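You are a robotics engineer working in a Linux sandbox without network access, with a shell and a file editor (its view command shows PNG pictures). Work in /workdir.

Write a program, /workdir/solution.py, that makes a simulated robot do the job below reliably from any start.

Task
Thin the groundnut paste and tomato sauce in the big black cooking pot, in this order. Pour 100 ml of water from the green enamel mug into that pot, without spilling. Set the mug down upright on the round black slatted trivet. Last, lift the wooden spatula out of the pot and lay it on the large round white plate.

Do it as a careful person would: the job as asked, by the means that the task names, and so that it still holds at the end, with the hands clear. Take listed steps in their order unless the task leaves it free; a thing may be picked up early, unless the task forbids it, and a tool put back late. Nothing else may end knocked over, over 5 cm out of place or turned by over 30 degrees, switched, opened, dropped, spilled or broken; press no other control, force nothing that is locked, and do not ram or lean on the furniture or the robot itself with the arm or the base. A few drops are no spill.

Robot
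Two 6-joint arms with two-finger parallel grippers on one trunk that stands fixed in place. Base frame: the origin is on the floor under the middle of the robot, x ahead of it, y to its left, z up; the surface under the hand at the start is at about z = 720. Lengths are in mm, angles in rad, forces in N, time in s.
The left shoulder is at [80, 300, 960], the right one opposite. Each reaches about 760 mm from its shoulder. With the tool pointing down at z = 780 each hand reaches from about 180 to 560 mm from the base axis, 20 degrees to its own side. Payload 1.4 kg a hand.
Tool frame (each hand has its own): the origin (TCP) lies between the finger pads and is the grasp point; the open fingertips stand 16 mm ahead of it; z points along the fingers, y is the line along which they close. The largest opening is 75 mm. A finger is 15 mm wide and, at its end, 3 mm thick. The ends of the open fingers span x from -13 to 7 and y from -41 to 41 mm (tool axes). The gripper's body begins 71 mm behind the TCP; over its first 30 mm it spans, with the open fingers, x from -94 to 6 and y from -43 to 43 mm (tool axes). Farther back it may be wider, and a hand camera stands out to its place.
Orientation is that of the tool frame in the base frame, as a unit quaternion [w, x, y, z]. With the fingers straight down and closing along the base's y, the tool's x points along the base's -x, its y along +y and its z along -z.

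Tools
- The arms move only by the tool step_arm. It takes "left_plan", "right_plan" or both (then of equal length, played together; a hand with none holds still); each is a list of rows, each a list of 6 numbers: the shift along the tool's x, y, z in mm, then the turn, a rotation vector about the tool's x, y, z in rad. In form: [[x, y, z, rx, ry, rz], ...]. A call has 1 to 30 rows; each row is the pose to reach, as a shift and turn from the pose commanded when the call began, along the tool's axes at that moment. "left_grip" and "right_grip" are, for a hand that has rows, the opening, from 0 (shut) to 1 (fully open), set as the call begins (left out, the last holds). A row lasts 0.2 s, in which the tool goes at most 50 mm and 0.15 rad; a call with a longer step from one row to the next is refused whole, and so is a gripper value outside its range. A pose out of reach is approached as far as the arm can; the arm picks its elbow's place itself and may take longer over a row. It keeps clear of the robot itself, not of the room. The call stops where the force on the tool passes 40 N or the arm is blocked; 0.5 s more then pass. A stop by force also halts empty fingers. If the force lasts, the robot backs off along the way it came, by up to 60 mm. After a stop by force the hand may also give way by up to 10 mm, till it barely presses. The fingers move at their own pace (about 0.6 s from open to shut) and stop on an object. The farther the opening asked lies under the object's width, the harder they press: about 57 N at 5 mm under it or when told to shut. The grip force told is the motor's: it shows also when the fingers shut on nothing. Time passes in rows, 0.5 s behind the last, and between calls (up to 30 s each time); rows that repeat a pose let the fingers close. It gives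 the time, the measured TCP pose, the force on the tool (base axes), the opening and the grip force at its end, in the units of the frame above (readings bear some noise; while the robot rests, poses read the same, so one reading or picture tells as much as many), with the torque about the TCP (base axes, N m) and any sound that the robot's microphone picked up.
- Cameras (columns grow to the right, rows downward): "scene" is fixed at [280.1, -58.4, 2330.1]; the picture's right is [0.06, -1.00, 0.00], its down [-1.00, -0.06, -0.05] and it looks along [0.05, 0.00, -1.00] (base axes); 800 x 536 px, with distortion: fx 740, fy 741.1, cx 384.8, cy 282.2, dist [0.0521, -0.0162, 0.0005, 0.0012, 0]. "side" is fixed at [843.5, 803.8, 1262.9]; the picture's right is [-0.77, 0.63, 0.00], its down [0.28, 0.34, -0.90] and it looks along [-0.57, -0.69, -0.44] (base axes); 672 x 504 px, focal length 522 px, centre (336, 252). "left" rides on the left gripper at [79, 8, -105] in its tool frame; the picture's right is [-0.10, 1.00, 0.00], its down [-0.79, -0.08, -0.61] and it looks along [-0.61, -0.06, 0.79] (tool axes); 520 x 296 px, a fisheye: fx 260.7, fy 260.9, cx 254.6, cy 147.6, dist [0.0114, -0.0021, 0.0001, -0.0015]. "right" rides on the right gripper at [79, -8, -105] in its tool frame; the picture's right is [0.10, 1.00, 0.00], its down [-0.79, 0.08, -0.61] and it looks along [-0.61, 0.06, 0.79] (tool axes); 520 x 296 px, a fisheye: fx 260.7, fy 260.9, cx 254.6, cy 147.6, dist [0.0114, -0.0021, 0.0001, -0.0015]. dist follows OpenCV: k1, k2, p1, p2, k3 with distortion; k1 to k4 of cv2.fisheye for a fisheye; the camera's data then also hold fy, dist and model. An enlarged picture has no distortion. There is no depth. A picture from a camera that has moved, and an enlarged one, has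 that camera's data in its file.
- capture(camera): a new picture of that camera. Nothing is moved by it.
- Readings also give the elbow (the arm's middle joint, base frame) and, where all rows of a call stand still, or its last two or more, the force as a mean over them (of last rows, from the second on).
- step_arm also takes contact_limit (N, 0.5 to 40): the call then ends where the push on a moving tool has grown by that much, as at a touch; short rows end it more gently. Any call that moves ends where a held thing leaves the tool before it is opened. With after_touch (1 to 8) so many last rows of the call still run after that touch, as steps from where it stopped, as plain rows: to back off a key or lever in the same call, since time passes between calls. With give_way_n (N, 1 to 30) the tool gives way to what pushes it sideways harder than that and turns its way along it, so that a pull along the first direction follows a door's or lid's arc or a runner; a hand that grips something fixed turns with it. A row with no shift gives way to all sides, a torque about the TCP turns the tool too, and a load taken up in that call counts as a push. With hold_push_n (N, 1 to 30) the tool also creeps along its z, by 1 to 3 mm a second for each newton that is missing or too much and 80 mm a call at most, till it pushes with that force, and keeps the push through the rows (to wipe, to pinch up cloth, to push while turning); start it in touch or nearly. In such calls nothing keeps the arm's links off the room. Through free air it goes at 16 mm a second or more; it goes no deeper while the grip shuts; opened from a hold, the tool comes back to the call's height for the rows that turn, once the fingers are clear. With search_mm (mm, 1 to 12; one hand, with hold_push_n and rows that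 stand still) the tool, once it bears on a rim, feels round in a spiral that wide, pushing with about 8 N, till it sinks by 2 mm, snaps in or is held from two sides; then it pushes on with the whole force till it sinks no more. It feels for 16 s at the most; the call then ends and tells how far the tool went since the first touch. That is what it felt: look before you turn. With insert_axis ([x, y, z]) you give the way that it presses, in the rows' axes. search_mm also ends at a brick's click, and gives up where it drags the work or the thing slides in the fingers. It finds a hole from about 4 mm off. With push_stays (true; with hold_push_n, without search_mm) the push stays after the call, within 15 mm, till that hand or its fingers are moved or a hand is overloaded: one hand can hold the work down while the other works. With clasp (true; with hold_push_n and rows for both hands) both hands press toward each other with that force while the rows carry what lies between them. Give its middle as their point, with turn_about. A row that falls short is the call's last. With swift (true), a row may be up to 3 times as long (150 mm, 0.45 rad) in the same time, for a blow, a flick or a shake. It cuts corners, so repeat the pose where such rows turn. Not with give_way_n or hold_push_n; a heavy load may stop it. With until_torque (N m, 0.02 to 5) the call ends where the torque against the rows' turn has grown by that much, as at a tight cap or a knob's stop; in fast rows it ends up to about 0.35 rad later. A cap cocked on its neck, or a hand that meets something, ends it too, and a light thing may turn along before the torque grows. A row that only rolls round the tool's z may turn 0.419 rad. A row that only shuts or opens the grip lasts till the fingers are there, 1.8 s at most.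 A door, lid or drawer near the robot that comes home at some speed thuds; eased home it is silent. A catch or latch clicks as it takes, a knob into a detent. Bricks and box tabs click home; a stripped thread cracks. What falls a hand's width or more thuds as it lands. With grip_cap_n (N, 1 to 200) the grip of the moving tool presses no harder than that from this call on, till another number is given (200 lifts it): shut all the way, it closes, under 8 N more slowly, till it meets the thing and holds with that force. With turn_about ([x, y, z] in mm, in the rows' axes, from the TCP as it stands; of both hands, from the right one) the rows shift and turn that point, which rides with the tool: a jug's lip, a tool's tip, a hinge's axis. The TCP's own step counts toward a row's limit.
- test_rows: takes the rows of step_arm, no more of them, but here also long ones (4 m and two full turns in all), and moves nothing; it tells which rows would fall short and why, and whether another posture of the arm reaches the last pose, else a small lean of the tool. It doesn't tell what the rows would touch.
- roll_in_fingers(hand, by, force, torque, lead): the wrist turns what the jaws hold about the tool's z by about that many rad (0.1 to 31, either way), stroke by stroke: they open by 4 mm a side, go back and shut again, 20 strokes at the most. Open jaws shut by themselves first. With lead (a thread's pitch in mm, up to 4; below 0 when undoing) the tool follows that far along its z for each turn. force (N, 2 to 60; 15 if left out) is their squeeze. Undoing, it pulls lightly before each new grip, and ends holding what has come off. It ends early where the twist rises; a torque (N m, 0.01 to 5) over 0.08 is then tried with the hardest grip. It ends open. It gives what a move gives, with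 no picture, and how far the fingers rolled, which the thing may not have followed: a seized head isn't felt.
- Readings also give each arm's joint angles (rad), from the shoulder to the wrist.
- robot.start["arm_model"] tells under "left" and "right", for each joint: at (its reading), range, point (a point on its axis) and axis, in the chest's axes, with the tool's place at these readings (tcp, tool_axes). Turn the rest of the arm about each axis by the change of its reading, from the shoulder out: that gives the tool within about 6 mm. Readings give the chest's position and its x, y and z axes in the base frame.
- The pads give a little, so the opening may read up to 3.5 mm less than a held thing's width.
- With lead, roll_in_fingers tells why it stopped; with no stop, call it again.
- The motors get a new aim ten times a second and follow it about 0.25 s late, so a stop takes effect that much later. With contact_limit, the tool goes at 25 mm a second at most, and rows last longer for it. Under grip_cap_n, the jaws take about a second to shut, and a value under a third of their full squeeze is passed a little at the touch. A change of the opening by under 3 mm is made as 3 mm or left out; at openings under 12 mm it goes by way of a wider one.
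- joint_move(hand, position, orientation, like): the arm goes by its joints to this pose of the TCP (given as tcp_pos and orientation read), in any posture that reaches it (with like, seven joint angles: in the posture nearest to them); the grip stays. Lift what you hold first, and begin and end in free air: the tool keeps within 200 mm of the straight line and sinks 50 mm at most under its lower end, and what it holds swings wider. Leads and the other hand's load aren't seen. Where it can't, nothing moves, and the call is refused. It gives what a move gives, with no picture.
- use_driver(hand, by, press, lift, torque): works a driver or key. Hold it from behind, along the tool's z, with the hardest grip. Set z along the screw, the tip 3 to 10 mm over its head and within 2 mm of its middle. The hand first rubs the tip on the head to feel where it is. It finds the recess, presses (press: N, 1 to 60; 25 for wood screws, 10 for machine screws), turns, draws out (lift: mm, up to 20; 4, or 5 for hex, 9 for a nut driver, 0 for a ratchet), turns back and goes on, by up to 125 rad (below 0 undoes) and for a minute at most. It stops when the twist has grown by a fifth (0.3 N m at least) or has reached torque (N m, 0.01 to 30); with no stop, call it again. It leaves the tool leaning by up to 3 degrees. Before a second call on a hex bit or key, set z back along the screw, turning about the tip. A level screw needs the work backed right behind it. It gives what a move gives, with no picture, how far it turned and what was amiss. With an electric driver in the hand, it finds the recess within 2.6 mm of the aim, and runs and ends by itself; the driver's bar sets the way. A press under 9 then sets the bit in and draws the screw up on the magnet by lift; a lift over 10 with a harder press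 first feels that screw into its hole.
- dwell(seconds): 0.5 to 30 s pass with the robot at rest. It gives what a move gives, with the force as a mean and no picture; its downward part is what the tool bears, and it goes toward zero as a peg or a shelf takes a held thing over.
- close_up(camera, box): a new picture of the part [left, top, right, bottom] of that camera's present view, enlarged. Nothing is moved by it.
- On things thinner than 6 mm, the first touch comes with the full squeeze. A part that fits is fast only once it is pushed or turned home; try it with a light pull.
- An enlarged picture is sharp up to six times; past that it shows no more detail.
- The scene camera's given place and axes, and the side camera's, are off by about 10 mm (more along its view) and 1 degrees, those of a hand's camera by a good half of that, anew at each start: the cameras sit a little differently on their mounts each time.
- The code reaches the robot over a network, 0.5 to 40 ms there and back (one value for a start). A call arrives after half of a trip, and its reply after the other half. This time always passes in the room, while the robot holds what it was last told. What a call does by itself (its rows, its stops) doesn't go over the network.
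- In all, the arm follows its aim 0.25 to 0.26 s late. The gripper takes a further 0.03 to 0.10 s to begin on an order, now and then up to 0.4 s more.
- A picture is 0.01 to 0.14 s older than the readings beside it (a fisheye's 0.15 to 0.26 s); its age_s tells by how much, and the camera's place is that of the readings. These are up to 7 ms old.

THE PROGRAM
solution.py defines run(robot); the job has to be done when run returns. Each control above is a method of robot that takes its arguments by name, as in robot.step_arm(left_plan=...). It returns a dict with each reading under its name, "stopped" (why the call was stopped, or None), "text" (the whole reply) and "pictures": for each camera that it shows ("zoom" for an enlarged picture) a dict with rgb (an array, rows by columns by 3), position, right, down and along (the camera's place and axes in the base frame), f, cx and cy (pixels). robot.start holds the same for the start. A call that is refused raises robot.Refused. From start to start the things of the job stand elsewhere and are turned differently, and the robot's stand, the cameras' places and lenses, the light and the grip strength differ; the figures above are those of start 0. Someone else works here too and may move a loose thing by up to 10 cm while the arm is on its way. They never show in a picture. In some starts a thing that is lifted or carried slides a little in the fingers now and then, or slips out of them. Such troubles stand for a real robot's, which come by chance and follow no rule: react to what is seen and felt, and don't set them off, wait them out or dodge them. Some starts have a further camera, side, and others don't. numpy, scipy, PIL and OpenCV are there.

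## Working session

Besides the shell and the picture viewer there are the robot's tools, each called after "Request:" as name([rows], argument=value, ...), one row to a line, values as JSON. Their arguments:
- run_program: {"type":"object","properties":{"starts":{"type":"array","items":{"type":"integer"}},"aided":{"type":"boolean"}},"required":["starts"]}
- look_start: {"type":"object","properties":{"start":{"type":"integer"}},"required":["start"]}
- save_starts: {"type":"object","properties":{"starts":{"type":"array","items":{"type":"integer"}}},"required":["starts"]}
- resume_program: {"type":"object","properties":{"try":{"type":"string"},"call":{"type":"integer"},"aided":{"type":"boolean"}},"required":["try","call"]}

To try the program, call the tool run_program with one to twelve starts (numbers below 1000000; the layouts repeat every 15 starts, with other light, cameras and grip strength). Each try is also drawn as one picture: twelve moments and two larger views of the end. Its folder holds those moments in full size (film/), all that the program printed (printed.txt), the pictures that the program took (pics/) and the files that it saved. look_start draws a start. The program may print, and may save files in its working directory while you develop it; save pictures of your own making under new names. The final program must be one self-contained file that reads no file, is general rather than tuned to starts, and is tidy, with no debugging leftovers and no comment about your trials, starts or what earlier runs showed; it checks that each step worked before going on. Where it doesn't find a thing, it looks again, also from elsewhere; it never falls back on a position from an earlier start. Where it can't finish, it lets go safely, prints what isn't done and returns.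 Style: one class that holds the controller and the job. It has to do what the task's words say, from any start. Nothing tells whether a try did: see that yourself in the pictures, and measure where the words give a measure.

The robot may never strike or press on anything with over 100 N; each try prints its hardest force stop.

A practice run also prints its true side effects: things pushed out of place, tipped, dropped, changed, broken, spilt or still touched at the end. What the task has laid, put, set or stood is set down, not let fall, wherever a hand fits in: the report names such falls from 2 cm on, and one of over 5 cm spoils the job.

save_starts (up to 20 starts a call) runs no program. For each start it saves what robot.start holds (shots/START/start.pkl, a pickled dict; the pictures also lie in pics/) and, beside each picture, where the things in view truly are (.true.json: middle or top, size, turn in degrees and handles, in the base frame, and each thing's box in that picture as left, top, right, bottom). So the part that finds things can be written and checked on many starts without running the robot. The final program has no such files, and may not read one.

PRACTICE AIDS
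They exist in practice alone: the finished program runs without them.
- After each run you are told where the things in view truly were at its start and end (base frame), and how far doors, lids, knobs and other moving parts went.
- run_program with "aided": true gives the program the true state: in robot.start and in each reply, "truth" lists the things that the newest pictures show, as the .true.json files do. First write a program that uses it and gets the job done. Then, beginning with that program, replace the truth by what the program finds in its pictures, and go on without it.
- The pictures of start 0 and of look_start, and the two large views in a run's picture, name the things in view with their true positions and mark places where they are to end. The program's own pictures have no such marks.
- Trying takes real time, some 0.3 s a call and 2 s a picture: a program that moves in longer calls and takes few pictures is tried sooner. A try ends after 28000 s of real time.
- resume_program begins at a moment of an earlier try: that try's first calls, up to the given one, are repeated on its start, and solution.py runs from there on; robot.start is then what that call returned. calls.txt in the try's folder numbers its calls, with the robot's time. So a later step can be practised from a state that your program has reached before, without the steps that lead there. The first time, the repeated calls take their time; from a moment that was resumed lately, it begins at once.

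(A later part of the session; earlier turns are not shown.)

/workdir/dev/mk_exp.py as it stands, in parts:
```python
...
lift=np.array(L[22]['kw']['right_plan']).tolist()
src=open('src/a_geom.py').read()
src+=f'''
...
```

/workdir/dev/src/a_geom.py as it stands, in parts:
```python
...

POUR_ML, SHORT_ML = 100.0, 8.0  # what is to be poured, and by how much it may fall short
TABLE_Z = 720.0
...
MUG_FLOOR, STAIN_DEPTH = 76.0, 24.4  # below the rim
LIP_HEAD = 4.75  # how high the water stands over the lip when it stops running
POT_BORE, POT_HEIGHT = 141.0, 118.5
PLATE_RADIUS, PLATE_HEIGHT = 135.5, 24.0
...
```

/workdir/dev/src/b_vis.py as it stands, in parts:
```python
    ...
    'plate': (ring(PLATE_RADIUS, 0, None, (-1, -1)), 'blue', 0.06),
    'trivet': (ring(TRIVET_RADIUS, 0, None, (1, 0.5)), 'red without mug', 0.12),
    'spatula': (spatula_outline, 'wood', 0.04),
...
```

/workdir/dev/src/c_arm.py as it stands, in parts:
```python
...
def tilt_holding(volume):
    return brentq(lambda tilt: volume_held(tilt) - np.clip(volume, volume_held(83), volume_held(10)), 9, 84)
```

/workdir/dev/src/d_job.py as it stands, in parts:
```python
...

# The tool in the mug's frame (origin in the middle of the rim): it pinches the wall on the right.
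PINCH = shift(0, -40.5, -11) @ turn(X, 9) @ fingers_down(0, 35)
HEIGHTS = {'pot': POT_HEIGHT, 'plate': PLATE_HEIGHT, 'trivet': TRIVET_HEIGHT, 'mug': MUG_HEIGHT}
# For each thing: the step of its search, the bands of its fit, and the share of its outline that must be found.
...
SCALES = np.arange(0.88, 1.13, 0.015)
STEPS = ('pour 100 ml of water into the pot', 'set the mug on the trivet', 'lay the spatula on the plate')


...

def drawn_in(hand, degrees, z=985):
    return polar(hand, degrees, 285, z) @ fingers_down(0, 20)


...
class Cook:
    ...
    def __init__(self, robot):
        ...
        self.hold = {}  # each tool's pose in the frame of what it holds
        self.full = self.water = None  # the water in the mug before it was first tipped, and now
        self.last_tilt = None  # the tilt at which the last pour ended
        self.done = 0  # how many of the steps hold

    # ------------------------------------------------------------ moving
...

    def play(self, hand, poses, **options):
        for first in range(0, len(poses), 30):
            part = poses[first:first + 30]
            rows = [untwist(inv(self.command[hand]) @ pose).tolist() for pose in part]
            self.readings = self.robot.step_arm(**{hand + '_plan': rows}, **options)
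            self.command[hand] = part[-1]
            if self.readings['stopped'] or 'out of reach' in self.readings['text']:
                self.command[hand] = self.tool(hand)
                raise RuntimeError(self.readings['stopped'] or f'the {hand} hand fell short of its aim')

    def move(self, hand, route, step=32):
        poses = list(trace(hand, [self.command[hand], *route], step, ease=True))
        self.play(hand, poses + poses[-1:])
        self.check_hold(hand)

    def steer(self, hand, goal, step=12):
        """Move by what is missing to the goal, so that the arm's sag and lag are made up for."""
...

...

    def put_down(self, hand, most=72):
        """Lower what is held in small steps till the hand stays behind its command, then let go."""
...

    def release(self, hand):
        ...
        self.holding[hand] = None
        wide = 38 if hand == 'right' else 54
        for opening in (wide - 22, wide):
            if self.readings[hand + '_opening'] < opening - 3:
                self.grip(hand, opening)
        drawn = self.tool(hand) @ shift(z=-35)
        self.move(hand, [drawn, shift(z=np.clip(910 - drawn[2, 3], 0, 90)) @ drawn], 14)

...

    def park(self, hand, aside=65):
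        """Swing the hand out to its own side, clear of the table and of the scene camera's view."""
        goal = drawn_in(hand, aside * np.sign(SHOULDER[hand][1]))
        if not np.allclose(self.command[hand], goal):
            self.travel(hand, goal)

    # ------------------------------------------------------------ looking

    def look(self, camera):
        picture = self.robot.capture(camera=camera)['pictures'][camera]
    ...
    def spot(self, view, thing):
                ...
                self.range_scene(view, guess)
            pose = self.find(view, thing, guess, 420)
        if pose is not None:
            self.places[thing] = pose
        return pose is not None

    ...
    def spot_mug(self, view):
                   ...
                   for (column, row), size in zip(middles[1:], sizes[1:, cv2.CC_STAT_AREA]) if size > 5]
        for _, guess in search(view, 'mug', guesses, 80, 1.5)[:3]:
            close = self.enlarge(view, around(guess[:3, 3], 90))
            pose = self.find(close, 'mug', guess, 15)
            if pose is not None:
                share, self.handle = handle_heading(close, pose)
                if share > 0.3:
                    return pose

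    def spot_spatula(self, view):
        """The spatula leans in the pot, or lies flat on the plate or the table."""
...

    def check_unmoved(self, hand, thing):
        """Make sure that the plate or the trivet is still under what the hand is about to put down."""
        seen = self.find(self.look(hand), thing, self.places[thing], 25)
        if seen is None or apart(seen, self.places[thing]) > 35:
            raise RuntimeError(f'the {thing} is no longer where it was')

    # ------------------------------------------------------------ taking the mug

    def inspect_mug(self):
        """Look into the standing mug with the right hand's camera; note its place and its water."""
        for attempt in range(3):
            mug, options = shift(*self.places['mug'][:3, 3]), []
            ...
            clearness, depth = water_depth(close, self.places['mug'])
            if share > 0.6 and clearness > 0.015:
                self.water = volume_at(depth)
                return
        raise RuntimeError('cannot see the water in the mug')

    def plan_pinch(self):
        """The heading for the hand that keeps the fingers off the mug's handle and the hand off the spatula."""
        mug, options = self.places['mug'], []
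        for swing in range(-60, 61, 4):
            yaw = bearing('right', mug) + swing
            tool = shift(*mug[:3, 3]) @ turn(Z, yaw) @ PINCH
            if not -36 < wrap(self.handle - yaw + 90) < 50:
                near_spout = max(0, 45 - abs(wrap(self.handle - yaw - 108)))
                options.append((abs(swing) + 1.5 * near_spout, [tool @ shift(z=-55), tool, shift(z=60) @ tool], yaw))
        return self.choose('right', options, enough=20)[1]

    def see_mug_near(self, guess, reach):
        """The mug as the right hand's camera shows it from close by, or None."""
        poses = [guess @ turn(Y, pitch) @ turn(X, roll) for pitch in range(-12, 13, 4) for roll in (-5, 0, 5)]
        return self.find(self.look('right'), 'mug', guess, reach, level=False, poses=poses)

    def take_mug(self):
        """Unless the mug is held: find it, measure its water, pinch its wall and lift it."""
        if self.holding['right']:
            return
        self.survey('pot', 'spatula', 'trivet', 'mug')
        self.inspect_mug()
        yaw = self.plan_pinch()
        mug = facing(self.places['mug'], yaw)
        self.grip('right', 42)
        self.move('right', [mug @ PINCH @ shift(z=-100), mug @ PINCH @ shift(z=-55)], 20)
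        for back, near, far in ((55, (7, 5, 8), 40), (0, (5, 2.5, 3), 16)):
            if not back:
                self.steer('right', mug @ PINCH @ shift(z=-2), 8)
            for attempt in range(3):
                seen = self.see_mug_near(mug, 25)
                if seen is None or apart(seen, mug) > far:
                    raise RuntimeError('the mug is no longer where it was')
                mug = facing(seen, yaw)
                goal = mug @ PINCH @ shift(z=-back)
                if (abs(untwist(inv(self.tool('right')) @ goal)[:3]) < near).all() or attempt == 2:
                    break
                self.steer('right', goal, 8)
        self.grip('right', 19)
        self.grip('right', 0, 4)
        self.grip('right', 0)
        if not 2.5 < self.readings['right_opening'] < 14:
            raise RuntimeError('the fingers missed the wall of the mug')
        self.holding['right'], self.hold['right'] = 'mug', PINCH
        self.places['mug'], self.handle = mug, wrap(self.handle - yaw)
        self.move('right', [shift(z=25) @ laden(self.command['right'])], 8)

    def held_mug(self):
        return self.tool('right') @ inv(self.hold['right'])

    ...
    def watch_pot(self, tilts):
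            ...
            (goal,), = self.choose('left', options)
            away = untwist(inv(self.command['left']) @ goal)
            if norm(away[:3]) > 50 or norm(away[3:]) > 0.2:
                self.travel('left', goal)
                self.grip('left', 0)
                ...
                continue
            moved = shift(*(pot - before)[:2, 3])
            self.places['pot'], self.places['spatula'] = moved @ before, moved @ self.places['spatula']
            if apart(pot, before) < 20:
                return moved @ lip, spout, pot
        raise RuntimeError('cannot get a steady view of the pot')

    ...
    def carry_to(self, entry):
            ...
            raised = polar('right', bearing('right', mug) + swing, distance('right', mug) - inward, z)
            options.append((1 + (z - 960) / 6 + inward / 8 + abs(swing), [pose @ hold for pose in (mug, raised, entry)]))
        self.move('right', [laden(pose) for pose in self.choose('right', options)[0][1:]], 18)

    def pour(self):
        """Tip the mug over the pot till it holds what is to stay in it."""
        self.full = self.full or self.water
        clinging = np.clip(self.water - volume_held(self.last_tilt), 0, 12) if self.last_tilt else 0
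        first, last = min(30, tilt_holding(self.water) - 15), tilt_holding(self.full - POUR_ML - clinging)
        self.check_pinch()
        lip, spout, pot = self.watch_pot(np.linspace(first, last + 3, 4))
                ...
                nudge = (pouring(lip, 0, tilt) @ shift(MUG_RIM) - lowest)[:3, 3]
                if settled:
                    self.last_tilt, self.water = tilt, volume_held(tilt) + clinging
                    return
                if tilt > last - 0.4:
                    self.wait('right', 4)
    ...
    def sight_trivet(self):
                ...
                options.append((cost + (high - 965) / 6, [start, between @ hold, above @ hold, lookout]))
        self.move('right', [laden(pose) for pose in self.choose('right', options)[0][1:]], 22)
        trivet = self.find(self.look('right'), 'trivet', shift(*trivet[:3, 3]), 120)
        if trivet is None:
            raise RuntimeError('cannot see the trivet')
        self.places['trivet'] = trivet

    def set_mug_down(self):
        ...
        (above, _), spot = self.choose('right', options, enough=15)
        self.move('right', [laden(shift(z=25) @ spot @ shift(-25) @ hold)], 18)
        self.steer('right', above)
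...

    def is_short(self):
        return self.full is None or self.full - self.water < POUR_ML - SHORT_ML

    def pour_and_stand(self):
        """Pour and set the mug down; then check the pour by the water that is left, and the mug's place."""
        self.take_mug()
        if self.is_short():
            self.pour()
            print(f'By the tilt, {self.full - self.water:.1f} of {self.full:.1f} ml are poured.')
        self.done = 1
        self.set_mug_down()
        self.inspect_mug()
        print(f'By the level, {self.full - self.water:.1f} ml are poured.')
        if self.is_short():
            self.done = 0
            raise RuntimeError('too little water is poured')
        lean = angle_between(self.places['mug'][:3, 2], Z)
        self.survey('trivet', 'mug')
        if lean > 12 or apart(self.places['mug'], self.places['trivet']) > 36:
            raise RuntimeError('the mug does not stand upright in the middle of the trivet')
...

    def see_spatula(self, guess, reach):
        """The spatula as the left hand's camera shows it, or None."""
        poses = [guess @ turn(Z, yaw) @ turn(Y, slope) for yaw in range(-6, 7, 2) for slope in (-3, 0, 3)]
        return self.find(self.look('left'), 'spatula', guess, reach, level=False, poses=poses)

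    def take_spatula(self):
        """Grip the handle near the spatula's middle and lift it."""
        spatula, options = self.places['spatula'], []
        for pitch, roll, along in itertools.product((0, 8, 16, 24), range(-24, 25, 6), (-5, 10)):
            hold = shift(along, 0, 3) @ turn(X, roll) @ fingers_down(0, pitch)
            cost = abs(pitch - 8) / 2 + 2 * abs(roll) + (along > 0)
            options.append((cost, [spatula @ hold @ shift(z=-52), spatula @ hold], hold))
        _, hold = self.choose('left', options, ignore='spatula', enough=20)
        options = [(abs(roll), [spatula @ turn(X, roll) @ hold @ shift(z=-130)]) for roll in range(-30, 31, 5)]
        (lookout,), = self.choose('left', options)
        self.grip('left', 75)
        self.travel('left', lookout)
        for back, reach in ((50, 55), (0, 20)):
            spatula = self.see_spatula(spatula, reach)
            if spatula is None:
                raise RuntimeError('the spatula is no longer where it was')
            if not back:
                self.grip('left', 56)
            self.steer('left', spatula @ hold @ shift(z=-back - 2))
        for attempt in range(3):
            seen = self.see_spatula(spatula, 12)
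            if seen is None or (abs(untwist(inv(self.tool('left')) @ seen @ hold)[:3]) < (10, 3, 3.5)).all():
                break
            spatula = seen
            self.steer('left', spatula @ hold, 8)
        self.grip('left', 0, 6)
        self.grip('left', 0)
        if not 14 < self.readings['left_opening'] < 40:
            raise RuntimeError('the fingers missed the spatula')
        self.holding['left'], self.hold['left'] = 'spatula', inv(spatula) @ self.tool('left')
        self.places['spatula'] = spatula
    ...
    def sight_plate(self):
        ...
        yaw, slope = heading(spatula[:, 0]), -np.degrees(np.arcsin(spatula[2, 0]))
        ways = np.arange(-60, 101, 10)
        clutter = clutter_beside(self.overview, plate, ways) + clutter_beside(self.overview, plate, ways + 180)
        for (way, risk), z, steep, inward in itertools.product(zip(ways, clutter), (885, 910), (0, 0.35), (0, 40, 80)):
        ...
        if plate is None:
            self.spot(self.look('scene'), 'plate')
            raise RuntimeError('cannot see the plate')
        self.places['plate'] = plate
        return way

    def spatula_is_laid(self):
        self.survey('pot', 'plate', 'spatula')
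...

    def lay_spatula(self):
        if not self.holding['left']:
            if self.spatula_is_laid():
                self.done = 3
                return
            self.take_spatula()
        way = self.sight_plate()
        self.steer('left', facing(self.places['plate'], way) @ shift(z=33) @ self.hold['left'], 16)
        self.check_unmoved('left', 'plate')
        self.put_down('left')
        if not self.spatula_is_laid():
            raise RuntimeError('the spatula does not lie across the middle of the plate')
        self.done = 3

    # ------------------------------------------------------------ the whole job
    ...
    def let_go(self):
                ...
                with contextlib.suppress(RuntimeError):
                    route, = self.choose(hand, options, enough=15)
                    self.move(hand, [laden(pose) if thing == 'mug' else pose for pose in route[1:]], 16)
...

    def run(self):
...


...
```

View /workdir/view/a.png

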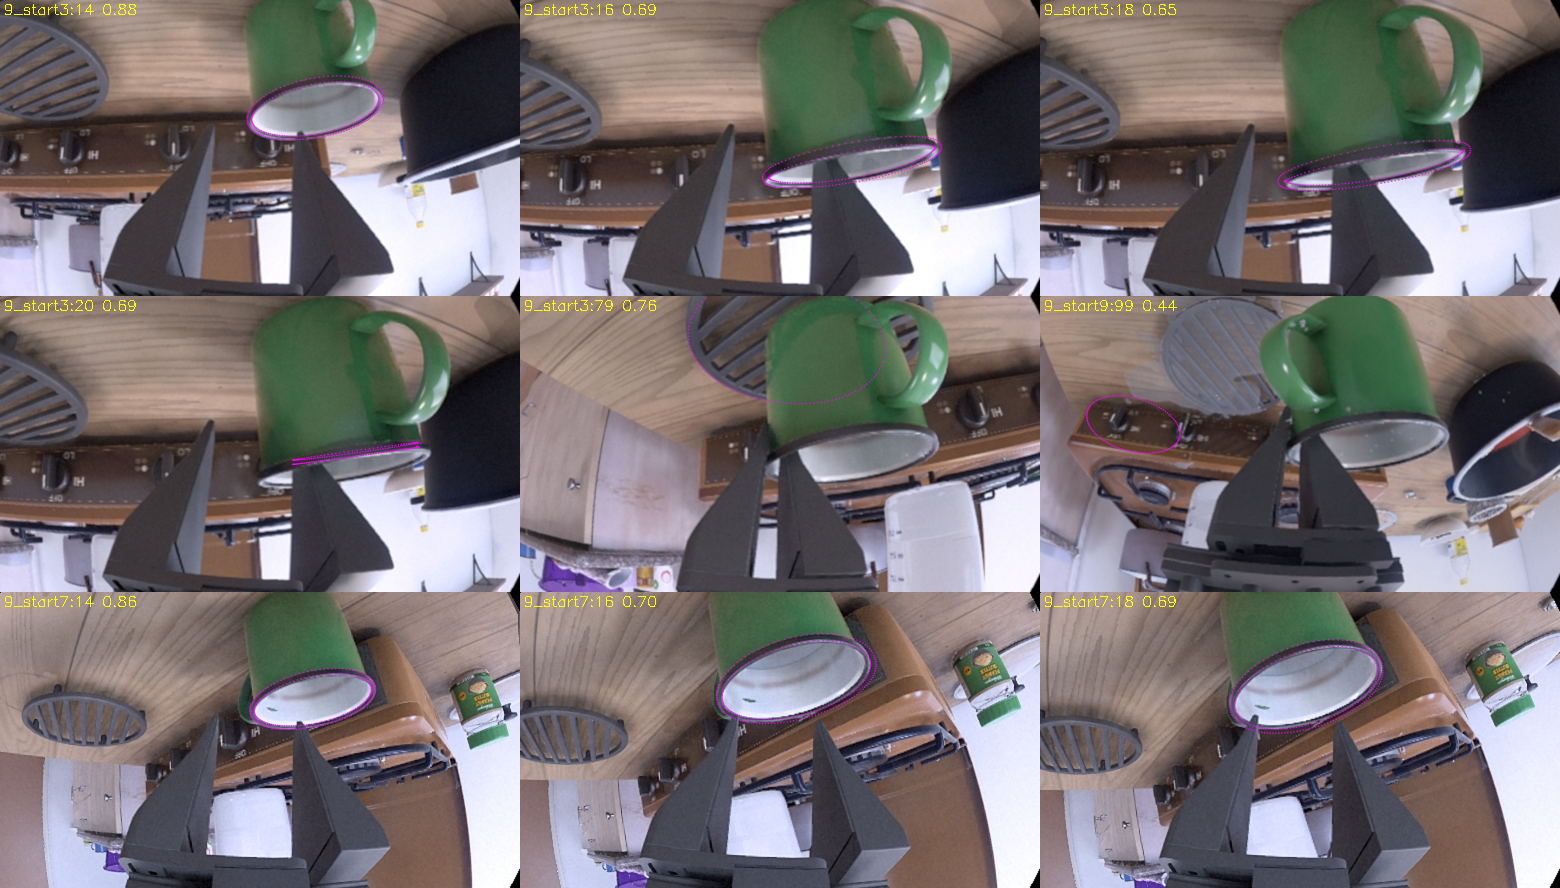

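```bash
cd /workdir/dev; cp -r src src_v2; python - <<'E'
import re
p='src/d_job.py'; s=open(p).read()
def rep(a,b,n=1):
    global s
    assert s.count(a)>=1,a
    assert n!=1 or s.count(a)==1,('many',a)
    s=s.replace(a,b)
def method(name,new):
    global s
    m=re.search(r'    def '+name+r'\(.*?(?=\n    def |\n    # -----|\n\ndef )',s,re.S); assert m,name
    s=s[:m.start()]+new.strip('\n')+'\n'+s[m.end():] if new else s[:m.start()]+s[m.end()+1:]

rep('''# The tool in the mug's frame (origin in the middle of the rim): it pinches the wall on the right.
PINCH = shift(0, -40.5, -11) @ turn(X, 9) @ fingers_down(0, 35)
''','')
rep('''STEPS = ('pour 100 ml of water into the pot', 'set the mug on the trivet', 'lay the spatula on the plate')
''','')
rep('''def drawn_in(hand, degrees, z=985):
    return polar(hand, degrees, 285, z) @ fingers_down(0, 20)
''','''def differ(one, other, mm, degrees):
    move = offset_between(one, other)
    return norm(move[:3]) > mm or norm(move[3:]) > np.radians(degrees)


def pinch(pitch):
    """The tool in the mug's frame (origin in the middle of the rim) as it pinches the wall on the right."""
    return shift(0, -40.5, -13) @ turn(X, 9) @ fingers_down(0, pitch)
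''')
rep('''        self.full = self.water = None  # the water in the mug before it was first tipped, and now
        self.last_tilt = None  # the tilt at which the last pour ended
        self.done = 0  # how many of the steps hold
''','''        self.water = None  # what the mug holds
        self.poured = self.spilt = 0.0  # what has gone into the pot, and what has gone elsewhere
        self.last_tilt = None  # the tilt at which the last pour ended
''')
method('play','''
    def play(self, hand, poses, **options):
        """Command these poses in turn; falling a little short of them at the end of the arm's reach is let pass."""
        for first in range(0, len(poses), 30):
            part, sag = poses[first:first + 30], offset_between(self.tool(hand), self.command[hand])
            rows = [untwist(inv(self.command[hand]) @ pose).tolist() for pose in part]
            self.readings = self.robot.step_arm(**{hand + '_plan': rows}, **options)
            self.command[hand] = part[-1]
            if self.readings['stopped']:
                self.command[hand] = self.tool(hand)
                raise RuntimeError(self.readings['stopped'])
            if 'out of reach' in self.readings['text']:
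                self.command[hand] = offset_by(self.tool(hand), sag)
                if differ(self.command[hand], part[-1], 25, 8) or len(poses) > first + 30:
                    raise RuntimeError(f'the {hand} hand fell short of its aim')
''')
rep('''    def steer(self, hand, goal, step=12):''','''    def carry(self, hand, route, step):
        """Move along a route, allowing for the weight of the mug if it is held."""
        self.move(hand, [laden(pose) if self.holding[hand] == 'mug' else pose for pose in route], step)

    def steer(self, hand, goal, step=12):''')
method('grip','''
    def grip(self, hand, *openings):
        for opening in openings:
            self.play(hand, [self.command[hand]], **{hand + '_grip': opening / 75})
''')
method('put_down','''
    def feel_down(self, hand, most):
        """Lower the hand in small steps till it stays behind its command; tell whether it did."""
        lags = []
        while 4 * len(lags) < most:
            self.play(hand, [shift(z=-2) @ self.command[hand], shift(z=-4) @ self.command[hand]])
            lags.append(self.tool(hand)[2, 3] - self.command[hand][2, 3])
            if len(lags) > 3 and lags[-1] - lags[-3] >= 5:
                return True
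        return False

    def put_down(self, hand, most=76):
        if not self.feel_down(hand, most):
            raise RuntimeError(f'the {self.holding[hand]} does not come to rest')
        self.places[self.holding[hand]] = self.tool(hand) @ inv(self.hold[hand])
        self.release(hand)
''')
rep('''        wide = 38 if hand == 'right' else 54
        for opening in (wide - 22, wide):
            if self.readings[hand + '_opening'] < opening - 3:
                self.grip(hand, opening)
''','''        openings = (16, 38) if hand == 'right' else (32, 54)
        self.grip(hand, *(opening for opening in openings if opening > self.readings[hand + '_opening'] + 3))
''')
method('travel','''
    def drawn_in(self, hand, degrees, z):
        """The hand's pose near its shoulder at this heading, with what it holds kept level."""
        return polar(hand, degrees, 285, z) @ (self.hold[hand] if self.holding[hand] else fingers_down(0, 20))

    def travel(self, hand, goal):
        """Take the hand to a goal: straight if it is near, else drawn in toward the shoulder."""
        here = self.command[hand]
        start, end = bearing(hand, here), bearing(hand, goal)
        options = [(0, [here, goal])] if abs(end - start) < 25 else []
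        for z in (985, 1020):
            inward = [self.drawn_in(hand, start, z), self.drawn_in(hand, end, z)]
            options += [(z - 980, [here, *inward, goal]), (z - 970, [here, shift(z=50) @ here, *inward, goal])]
        self.carry(hand, self.choose(hand, options)[0][1:], 18 if self.holding[hand] else 32)
''')
method('park','''
    def park(self, hand, aside=65):
        """Swing the hand out to its own side, clear of the table and of the scene camera's view."""
        goal = self.drawn_in(hand, aside * np.sign(SHOULDER[hand][1]), 985)
        if differ(self.tool(hand), goal, 30, 10):
            self.travel(hand, goal)
            if not self.holding[hand] and differ(self.tool(hand), goal, 8, 2.5):
                self.command[hand] = self.tool(hand)  # a stop on the way has left the command reckoned wrongly
''')
method('find','''
    def find(self, view, thing, guess, reach, level=True, poses=None, rigid=False):
        """The pose of a thing within reach of a guess, or None.  If rigid, its height and tilt are taken as known."""
        step, bands, least = SEEKING[thing]
        if rigid or view['camera'] == 'scene':
            matches, spread = search(view, thing, poses or [guess], reach, step, level=level), (20, 20, 3, 0.5, 0.5, 6)
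        else:
            near = search(view, thing, [guess], reach, 1.5 * step, SCALES[::2], level)[0][1] if reach > 60 else guess
            matches = search(view, thing, poses or leaning(near, 4), 20 if reach > 60 else reach, step, SCALES, level)
            spread = (20, 20, 20, 2, 2, 4) if thing == 'spatula' else (20, 20, 20, 5, 5, 0.1)
        fits = sorted((fit(view, thing, pose, bands, spread) for _, pose in matches), key=lambda fitted: -fitted[0])
        for share, pose in fits:
            if share > least and apart(pose, guess) < reach + 12 and abs((pose - guess)[2, 3]) < min(reach + 12, 50):
                return pose
        return None
''')
rep('''            pose = self.find(view, thing, guess, 420)
''','''            pose = self.find(view, thing, guess, 420)
            if pose is None and thing in self.places:
                pose = self.find(view, thing, shift(*self.places[thing][:2, 3], guess[2, 3]), 50)
''')
rep('''        for _, guess in search(view, 'mug', guesses, 80, 1.5)[:3]:
            close = self.enlarge(view, around(guess[:3, 3], 90))
            pose = self.find(close, 'mug', guess, 15)
            if pose is not None:
                share, self.handle = handle_heading(close, pose)
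                if share > 0.3:
                    return pose
''','''        for _, guess in search(view, 'mug', guesses, 80, 1.5)[:3]:
            close = self.enlarge(view, around(guess[:3, 3], 90))
            pose = self.find(close, 'mug', guess, 20)
            if pose is not None:
                share, self.handle = handle_heading(close, pose)
                if share > 0.3:
                    return pose
        return None
''')
method('check_unmoved','''
    def check_unmoved(self, hand, thing):
        """Make sure that the plate or the trivet is still under what the hand is about to put down."""
        if self.find(self.look(hand), thing, self.places[thing], 22, rigid=True) is None:
            raise RuntimeError(f'the {thing} is no longer where it was')

    def shift_places(self, seen, before, *things):
        """Shift these things' places as a better look has shifted that of one among them."""
        for thing in things:
            self.places[thing] = shift(*(seen - before)[:2, 3]) @ self.places[thing]
''')
rep('''        """Look into the standing mug with the right hand's camera; note its place and its water."""''',
    '''        """Look into the standing mug with the right hand's camera; note its place and give its water."""''')
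rep('''            if share > 0.6 and clearness > 0.015:
                self.water = volume_at(depth)
                return
''','''            if share > 0.6 and clearness > 0.035 - 0.01 * attempt:
                return volume_at(depth)
''')
method('plan_pinch','''
    def plan_pinch(self):
        """The way to the mug's wall that keeps the fingers off its handle and the hand off the spatula."""
        mug, here, options = self.places['mug'], self.command['right'], []
        for swing, pitch, back, rise in itertools.product(range(-60, 61, 4), (35, 25, 45), (32, 0), (0, 50)):
            yaw = bearing('right', mug) + swing
            if -pitch < wrap(self.handle - yaw + 90) < 50:
                continue
            frame, above = shift(*mug[:3, 3]) @ turn(Z, yaw), shift(-back, 0, 47) @ pinch(pitch)
            route = [here, shift(z=rise) @ here, frame @ shift(-0.8 * back, 0, 38 + rise) @ above, frame @ above]
            near_spout = max(0, 45 - abs(wrap(self.handle - yaw - 108)))
            cost = abs(swing) + 1.5 * near_spout + 2 * abs(pitch - 35) + (32 - back) / 8 + rise / 10
            options.append((cost, route + [frame @ pinch(pitch)], yaw, above, pinch(pitch)))
        return self.choose('right', options, enough=32)
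''')
method('take_mug','''
    def take_mug(self):
        """Find the mug, measure its water, pinch its wall and lift it."""
        self.survey('pot', 'spatula', 'trivet', 'mug')
        rough = self.places['mug']
        water = self.inspect_mug()
        if self.water is not None and self.water - water > LEEWAY_ML:
            self.spilt += self.water - water
        self.water = water
        self.shift_places(self.places['mug'], rough, 'pot', 'spatula', 'trivet')
        route, yaw, above, hold = self.plan_pinch()
        self.grip('right', 42)
        self.move('right', route[1:-1], 20)
        mug = facing(self.places['mug'], yaw)
        for _ in range(4):
            seen = self.see_mug_near(mug, 25)
            if seen is None:
                raise RuntimeError('the mug is no longer where it was')
            mug = facing(seen, yaw)
            if not differ(self.tool('right'), mug @ above, 8, 6):
                break
            self.steer('right', mug @ above, 8)
        for _ in range(3):
            self.steer('right', mug @ hold, 8)
            if not differ(self.tool('right'), mug @ hold, 4, 6):
                break
        self.grip('right', 18, 0)
        if not 2.5 < self.readings['right_opening'] < 14:
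            raise RuntimeError('the fingers missed the wall of the mug')
        self.holding['right'], self.hold['right'] = 'mug', hold
        self.places['mug'], self.handle = mug, wrap(self.handle - yaw)
        self.carry('right', [shift(z=25) @ self.command['right']], 8)
''')
rep('''            away = untwist(inv(self.command['left']) @ goal)
            if norm(away[:3]) > 50 or norm(away[3:]) > 0.2:
''','''            if differ(self.command['left'], goal, 50, 12):
''')
rep('''            moved = shift(*(pot - before)[:2, 3])
            self.places['pot'], self.places['spatula'] = moved @ before, moved @ self.places['spatula']
            if apart(pot, before) < 20:
                return moved @ lip, spout, pot
''','''            self.shift_places(pot, before, 'pot', 'spatula')
            if apart(pot, before) < 20:
                return shift(*(pot - before)[:2, 3]) @ lip, spout, pot
''')
rep('''            options.append((1 + (z - 960) / 6 + inward / 8 + abs(swing), [pose @ hold for pose in (mug, raised, entry)]))
        self.move('right', [laden(pose) for pose in self.choose('right', options)[0][1:]], 18)
''','''            cost = 1 + (z - 960) / 6 + inward / 8 + abs(swing)
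            options.append((cost, [mug @ hold, raised @ hold, entry @ hold]))
        self.carry('right', self.choose('right', options)[0][1:], 18)
''')
rep('''        self.full = self.full or self.water
        clinging = np.clip(self.water - volume_held(self.last_tilt), 0, 12) if self.last_tilt else 0
        first, last = min(30, tilt_holding(self.water) - 15), tilt_holding(self.full - POUR_ML - clinging)
''','''        surplus = np.clip(self.water - volume_held(self.last_tilt), 0, 15) if self.last_tilt else 0
        first = min(30, tilt_holding(self.water) - 15)
        last = tilt_holding(self.water - surplus - (POUR_ML - self.poured))
''')
rep('''                if settled:
                    self.last_tilt, self.water = tilt, volume_held(tilt) + clinging
                    return
''','''                self.note_pour(min(self.water, volume_held(tilt) + surplus))
                if settled:
                    self.last_tilt = tilt
                    return
''')
rep('''    def pour(self):''','''    def note_pour(self, water):
        self.poured, self.water = self.poured + self.water - water, water

    def wants_water(self):
        return self.poured < POUR_ML - LEEWAY_ML and self.water > volume_held(MOST_TILT) + LEEWAY_ML

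    def pour(self):''')
rep('''        self.move('right', [laden(pose) for pose in self.choose('right', options)[0][1:]], 22)
''','''        self.carry('right', self.choose('right', options)[0][1:], 22)
''')
rep('''        if trivet is None:
            raise RuntimeError('cannot see the trivet')
''','''        if trivet is None:
            self.survey('trivet')
            raise RuntimeError('the trivet is no longer where it was')
''')
rep('''        self.move('right', [laden(shift(z=25) @ spot @ shift(-25) @ hold)], 18)''','''        self.carry('right', [shift(z=25) @ spot @ shift(-25) @ hold], 18)''')
method('is_short','')
method('pour_and_stand','''
    def pour_and_stand(self):
        """Pour and set the mug down; then check the pour by the water that is left, and the mug's place."""
        if not self.holding['right']:
            self.take_mug()
        if self.wants_water():
            self.pour()
        self.set_mug_down()
        self.note_pour(self.inspect_mug())
        if self.wants_water():
            raise RuntimeError('too little water is poured')
        lean = angle_between(self.places['mug'][:3, 2], Z)
        self.survey('trivet', 'mug')
        if lean > 12 or apart(self.places['mug'], self.places['trivet']) > 36:
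            raise RuntimeError('the mug does not stand upright in the middle of the trivet')
''')
method('see_spatula','''
    def see_spatula(self, guess, reach):
        """The spatula as the left hand's camera shows it, or None."""
        slopes = range(-12, 13, 4) if reach > 40 else (-3, 0, 3)
        poses = [guess @ turn(Z, yaw) @ turn(Y, slope) for yaw in range(-6, 7, 2) for slope in slopes]
        return self.find(self.look('left'), 'spatula', guess, reach, level=False, poses=poses)

    def plan_hold(self, spatula):
        """The tool in the spatula's frame as it grips the handle near the middle."""
        options = []
        for pitch, roll, along, way in itertools.product((0, 8, 16, 24), range(-24, 25, 4), (-5, 8, 20), (0, 180)):
            hold = shift(along, 0, 3) @ turn(X, roll) @ fingers_down(way, pitch)
            cost = abs(pitch - 8) / 2 + 2 * abs(roll) + (along + 5) / 8 + way / 4
            options.append((cost, [spatula @ hold @ shift(z=-52), spatula @ hold], hold))
        return self.choose('left', options, ignore='spatula', enough=24)[1]
''')
method('take_spatula','''
    def take_spatula(self):
        """Grip the spatula's handle and lift it.  If it lies flat, the fingertips feel for what it lies on."""
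        spatula = self.places['spatula']
        hold, flat = self.plan_hold(spatula), angle_between(spatula[:3, 2], Z) < 15
        options = [(abs(roll), [spatula @ turn(X, roll) @ hold @ shift(z=-130)]) for roll in range(-30, 31, 5)]
        self.grip('left', 75)
        self.travel('left', self.choose('left', options)[0][0])
        for back, reach in ((52, 55), (30 if flat else 2, 20)):
            spatula = self.see_spatula(spatula, reach)
            if spatula is None:
                raise RuntimeError('the spatula is no longer where it was')
            hold = self.plan_hold(spatula)
            self.grip('left', 75 if back > 50 else 56)
            self.steer('left', spatula @ hold @ shift(z=-back))
        for _ in range(3):
            seen, back = self.see_spatula(spatula, 12), shift(z=-30 if flat else 0)
            if seen is None or (abs(untwist(inv(self.tool('left')) @ seen @ hold @ back)[:3]) < (10, 3, 3.5)).all():
                break
            spatula = seen
            self.steer('left', spatula @ hold @ back, 8)
        if flat and self.feel_down('left', 32):
            self.move('left', [shift(z=5) @ self.command['left']])
        self.grip('left', 33, 0)
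        if not 14 < self.readings['left_opening'] < 40:
            raise RuntimeError('the fingers missed the spatula')
        self.holding['left'], self.hold['left'] = 'spatula', inv(spatula) @ self.tool('left')
        self.places['spatula'] = spatula
        self.move('left', [shift(z=45) @ self.command['left']], 10)
''')
rep('''        ways = np.arange(-60, 101, 10)
''','''        ways = yaw + np.arange(-120, 121, 10)
''')
rep('''            self.spot(self.look('scene'), 'plate')
            raise RuntimeError('cannot see the plate')
''','''            self.survey('plate')
            raise RuntimeError('the plate is no longer where it was')
''')
method('lay_spatula','''
    def lay_spatula(self):
        if not self.holding['left']:
            self.survey('pot', 'plate', 'spatula')
            self.take_spatula()
        way = self.sight_plate()
        self.steer('left', facing(self.places['plate'], way) @ shift(z=33) @ self.hold['left'], 16)
        self.check_unmoved('left', 'plate')
        self.put_down('left')
        self.survey('plate', 'spatula')
        spatula = self.places['spatula']
        if apart(spatula, self.places['plate']) > 45 or angle_between(spatula[:3, 2], Z) > 15:
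            raise RuntimeError('the spatula does not lie across the middle of the plate')
''')
method('spatula_is_laid','')
rep('''                    route, = self.choose(hand, options, enough=15)
                    self.move(hand, [laden(pose) if thing == 'mug' else pose for pose in route[1:]], 16)
''','''                    self.carry(hand, self.choose(hand, options, enough=15)[0][1:], 16)
''')
method('run','''
    def run(self):
        stood = self.persist(self.get_ready) and self.persist(self.pour_and_stand)
        laid = stood and self.persist(self.lay_spatula)
        if not laid:
            self.persist(self.let_go, 2)
        checks = {'pour 100 ml of water into the pot': abs(self.poured - POUR_ML) <= LEEWAY_ML,
                  f'spill nothing (about {self.spilt:.0f} ml were lost)': not self.spilt,
                  'set the mug on the trivet': stood, 'lay the spatula on the plate': laid}
        undone = [part for part, holds in checks.items() if not holds]
        print(f'About {self.poured:.0f} ml of water went into the pot.')
        print('Not done: ' + '; '.join(undone) + '.' if undone else 'The job is done.')
''')
open(p,'w').write(s)
p='src/a_geom.py'; s=open(p).read()
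rep("POUR_ML, SHORT_ML = 100.0, 8.0  # what is to be poured, and by how much it may fall short","POUR_ML, LEEWAY_ML = 100.0, 8.0  # what is to be poured, and how far from that it may be")
rep("LIP_HEAD = 4.75  # how high the water stands over the lip when it stops running\n","LIP_HEAD = 5.0  # how high the water stands over the lip when it stops running\nMOST_TILT = 83.0\n")
open(p,'w').write(s)
p='src/c_arm.py'; s=open(p).read()
rep("    return brentq(lambda tilt: volume_held(tilt) - np.clip(volume, volume_held(83), volume_held(10)), 9, 84)",
"    volume = np.clip(volume, volume_held(MOST_TILT), volume_held(10))\n    return brentq(lambda tilt: volume_held(tilt) - volume, 9, MOST_TILT + 1)")
open(p,'w').write(s)
E
./build.sh; tail -22 src/d_job.py; cat t_find.py
```

```text
built
                    self.back_off()
                step()
                return True
            except (RuntimeError, self.robot.Refused) as trouble:
                print(f'Trouble: {trouble}.')
        return False

    def run(self):
        stood = self.persist(self.get_ready) and self.persist(self.pour_and_stand)
        laid = stood and self.persist(self.lay_spatula)
        if not laid:
            self.persist(self.let_go, 2)
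        checks = {'pour 100 ml of water into the pot': abs(self.poured - POUR_ML) <= LEEWAY_ML,
                  f'spill nothing (about {self.spilt:.0f} ml were lost)': not self.spilt,
                  'set the mug on the trivet': stood, 'lay the spatula on the plate': laid}
        undone = [part for part, holds in checks.items() if not holds]
        print(f'About {self.poured:.0f} ml of water went into the pot.')
        print('Not done: ' + '; '.join(undone) + '.' if undone else 'The job is done.')


def run(robot):
    Cook(robot).run()
# t_find.py thing run...  : redo logged finds
from dv import *
import dv
c=Cook.__new__(Cook); NAME=dict(trivet='trivet',plate='dinner plate',pot='black cooking pot',spatula='wooden spatula',mug='enamel mug')
f0=dv.fit; buf=[]
def f(*a): o=f0(*a); buf.append(o); return o
dv.fit=f
thing=sys.argv[1]
for r in sys.argv[2:]:
    L=LOG(r); last=None
    for i,e in enumerate(L):
        last=tru(e,NAME[thing]) or last
        for (t,g,a,k) in e.get('finds',[]):
            if t!=thing: continue
            E=e if t!='trivet' or e['name']!='close_up' else L[i-1]
            v=EV(E); buf.clear(); t0=time.time(); c.find(v,t,g,*a,**k); sh,T=max(buf,key=lambda x:x[0])
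            print(r[-8:],i,e['who'][-26:],v['camera'],'%.2f'%sh,(T[:3,3]-last['centre']).round(),'tilt %.1f'%angle_between(T[:3,2],Z),'guess',(g[:3,3]-last['centre']).round(),'%.1fs'%(time.time()-t0))
```

```bash
cd /workdir/dev; cat > t_triv.py <<'E'
from dv import *
import dv
c=Cook.__new__(Cook)
mv0=dv.make_view
def variants(v):
    rgb=v['rgb']; r,g,b=np.moveaxis(rgb,-1,0); m=np.isnan(v['red without mug'])
    return [np.where(m,np.float32(np.nan),x).astype(np.float32) for x in (r,np.maximum(r-0.6*b,0)*2,np.maximum(r-0.8*b,0)*2+10)]
for r in ['008_start1','008_start2']+['009_start%d'%k for k in (3,5,6,7,9,11)]:
    L=LOG(r); last=None; n=0
    for i,e in enumerate(L):
        last=tru(e,'trivet') or last
        for (t,g,a,k) in e.get('finds',[]):
            if t!='trivet' or (r[-1]=='9' and i>100): continue
            v=EV(e); out=[]
            if 'check_unmoved' in e['who']: a=(22,); k=dict(rigid=True)
            for im in variants(v):
                buf=[]; f0=dv._f0=getattr(dv,'_f0',dv.fit)
                def f(*a): o=f0(*a); buf.append(o); return o
                dv.fit=f
                T=c.find(dict(v,**{'red without mug':im}),t,g,*a,**k); sh=max(buf,key=lambda x:x[0])
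                out.append('%.2f %s'%(sh[0],'-' if T is None else (T[:3,3]-last['centre']).round().astype(int)))
            print(r[-8:],i,e['who'][-13:],v['camera'],' | '.join(out))
E
python t_triv.py
```

```text
8_start1 7 ke_mug/survey scene 0.98 [-23 -25  12] | 1.00 [-22 -26  10] | 1.00 [-22 -28   8]
8_start1 52 /sight_trivet scene 0.87 [-22 -29  14] | 0.91 [-23 -28  14] | 0.92 [-23 -28  15]
8_start1 55 /sight_trivet right 0.73 [ 12 -22 -12] | 1.00 [ 0 -4  1] | 1.00 [ 2 -9 -5]
8_start1 59 n/still_there right 0.84 [ 25 -38 -17] | 0.77 [ 23 -37 -16] | 0.72 [ 21 -34 -15]
8_start1 69 t_mug/enlarge right 0.97 - | 1.00 - | 0.67 -
8_start1 108 ke_mug/survey scene 0.86 [-23 -27  14] | 0.86 [-23 -27  15] | 0.89 [-23 -28  15]
8_start2 7 ke_mug/survey scene 1.00 [21  4 12] | 1.00 [22  3 10] | 0.99 [22  2  9]
8_start2 61 /sight_trivet scene 0.63 [23  2  7] | 0.64 [23  2  6] | 0.64 [23  2  5]
8_start2 63 /sight_trivet right 1.00 [-3  8 -4] | 1.00 [-3  7 -4] | 1.00 [-2  7 -4]
8_start2 67 n/still_there right 0.23 - | 0.21 - | 0.21 -
8_start2 81 t_mug/enlarge right 0.70 - | 1.00 - | 1.00 -
8_start2 86 ke_mug/survey scene 0.97 [22  5  9] | 0.97 [23  4  8] | 0.97 [23  3  6]
8_start2 100 /sight_trivet scene 0.74 [22  4  8] | 0.77 [22  4  8] | 0.76 [23  4  7]
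8_start2 102 /sight_trivet right 0.98 [-3  7 -3] | 1.00 [-2  7 -3] | 1.00 [-2  7 -3]
8_start2 106 n/still_there right 0.47 - | 0.44 - | 0.29 -
8_start2 116 t_mug/enlarge right 0.65 - | 0.82 - | 0.99 -
8_start2 120 ke_mug/survey scene 1.00 [22  4  9] | 1.00 [23  3  7] | 1.00 [23  2  5]
8_start2 138 /sight_trivet scene 0.86 [22  5  9] | 0.89 [22  3  7] | 0.93 [23  3  5]
8_start2 140 /sight_trivet right 1.00 [-4  6 -4] | 1.00 [-4  6 -4] | 1.00 [-3  6 -4]
8_start2 144 n/still_there right 0.96 [12  6 -1] | 0.99 [4 8 4] | 0.97 [4 8 3]
8_start2 155 t_mug/enlarge right 0.72 - | 0.70 - | 0.67 -
8_start2 192 ke_mug/survey scene 0.87 [22  3  7] | 0.88 [23  3  6] | 0.89 [23  2  5]
9_start3 7 ke_mug/survey scene 0.86 [19 -9  3] | 0.94 [ 18 -12  -2] | 0.97 [ 17 -13  -5]
9_start3 25 ke_mug/survey scene 0.84 [ 26 -17  17] | 0.94 [ 26 -18  16] | 0.98 [ 25 -19  14]
9_start3 73 /sight_trivet scene 0.85 [ 26 -17  17] | 0.94 [ 26 -17  16] | 0.98 [ 25 -19  14]
9_start3 75 /sight_trivet right 0.84 [  6   7 -12] | 0.98 [ 4 10 -1] | 0.98 [ 4 10 -1]
9_start3 79 check_unmoved right 0.64 [18 -4 -8] | 0.69 [14 -1 -4] | 0.68 [14 -1 -4]
9_start3 82 /sight_trivet scene 0.28 - | 0.75 [ 26 -18  15] | 0.82 [ 25 -19  14]
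9_start3 84 /sight_trivet right 0.84 [ 3  9 -1] | 0.99 [ 3  9 -1] | 1.00 [ 4  9 -1]
9_start3 88 check_unmoved right 0.79 [11 -1  4] | 0.79 [11 -1  4] | 0.78 [11  0  5]
9_start3 103 survey scene 0.43 - | 0.85 [ 26 -18  15] | 0.92 [ 25 -19  14]
9_start3 107 survey scene 0.43 - | 0.86 [ 26 -18  15] | 0.90 [ 25 -19  14]
9_start3 110 survey right 0.78 [ 7 13 -4] | 0.75 [ 7 13 -4] | 0.76 [ 8 12 -4]
9_start5 7 ke_mug/survey scene 0.76 [ 5 12  4] | 0.76 [ 4 11  1] | 0.78 [ 3 11  0]
9_start5 52 /sight_trivet scene 0.77 [ 9  7 11] | 0.78 [8 7 9] | 0.79 [8 6 8]
9_start5 54 /sight_trivet right 0.72 [12 -2  5] | 0.97 [12 -2  9] | 0.98 [12 -2  9]
9_start5 58 check_unmoved right 0.67 [21 -5  5] | 0.72 [ 16 -11   8] | 0.70 [ 19 -13   5]
9_start5 71 survey scene 0.76 [ 8  7 10] | 0.78 [8 7 8] | 0.78 [7 6 7]
9_start6 7 ke_mug/survey scene 0.98 [-15  31   0] | 1.00 [-15  29  -5] | 1.00 [-14  29  -7]
9_start6 56 /sight_trivet scene 0.98 [-15  30   2] | 1.00 [-15  29  -2] | 1.00 [-15  28  -3]
9_start6 59 /sight_trivet right 0.99 [18 -2 12] | 1.00 [18 -2 12] | 1.00 [18 -3 12]
9_start6 63 check_unmoved right 0.79 [  4 -15  15] | 0.79 [  3 -15  15] | 0.79 [  4 -15  15]
9_start6 78 survey scene 0.99 [-15  30   1] | 1.00 [-15  29  -3] | 1.00 [-14  28  -4]
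9_start7 7 ke_mug/survey scene 0.82 [-5 17 13] | 0.89 [-5 16 12] | 0.96 [-6 16 11]
9_start7 24 ke_mug/survey scene 0.82 [-6 17 11] | 0.88 [-6 17 10] | 0.95 [-7 16  8]
9_start7 72 /sight_trivet scene 0.82 [-6 17 11] | 0.89 [-6 17  9] | 0.92 [-7 16  8]
9_start7 74 /sight_trivet right 1.00 [ 1 -7  5] | 1.00 [ 1 -7  5] | 1.00 [ 1 -7  5]
9_start7 78 check_unmoved right 0.86 [-1 -2  3] | 0.90 [ 0 -2  3] | 0.86 [ 0 -2  3]
9_start7 95 survey scene 0.67 [-6 17 10] | 0.76 [-6 17  9] | 0.84 [-7 16  8]
9_start9 7 ke_mug/survey scene 0.85 [ 16 -18  16] | 1.00 [ 16 -18  17] | 1.00 [ 16 -19  15]
9_start9 33 ke_mug/survey scene 0.28 - | 0.76 [ 19 -22  14] | 0.84 [ 18 -21  16]
9_start9 37 ke_mug/survey scene 0.25 - | 0.82 [ 18 -21  15] | 0.87 [ 18 -21  15]
9_start9 40 ke_mug/survey right 0.47 - | 0.73 [-19  15 -15] | 0.91 [-18  16 -15]
9_start9 43 ke_mug/survey left 0.54 - | 0.51 [134 409  47] | 0.54 -
9_start9 97 /sight_trivet scene 0.75 [ 17 -19  16] | 0.95 [ 16 -19  17] | 1.00 [ 16 -19  18]
9_start9 99 /sight_trivet right 0.44 - | 0.49 - | 0.96 [-6  4 -6]
_start11 7 ke_mug/survey scene 1.00 [-4 -6  0] | 1.00 [-4 -8 -5] | 1.00 [-3 -9 -7]
_start11 52 /sight_trivet scene 0.99 [-4 -9 13] | 1.00 [ -4 -11  10] | 1.00 [ -4 -12   8]
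_start11 54 /sight_trivet right 0.94 [14  1  2] | 1.00 [8 5 6] | 0.97 [9 5 6]
_start11 58 check_unmoved right 0.73 [ 22 -10   2] | 0.75 [ 21 -10   2] | 0.74 [16 -8  6]
_start11 74 survey scene 0.99 [ -4 -10  11] | 0.99 [ -4 -11  10] | 1.00 [ -4 -12   8]
```

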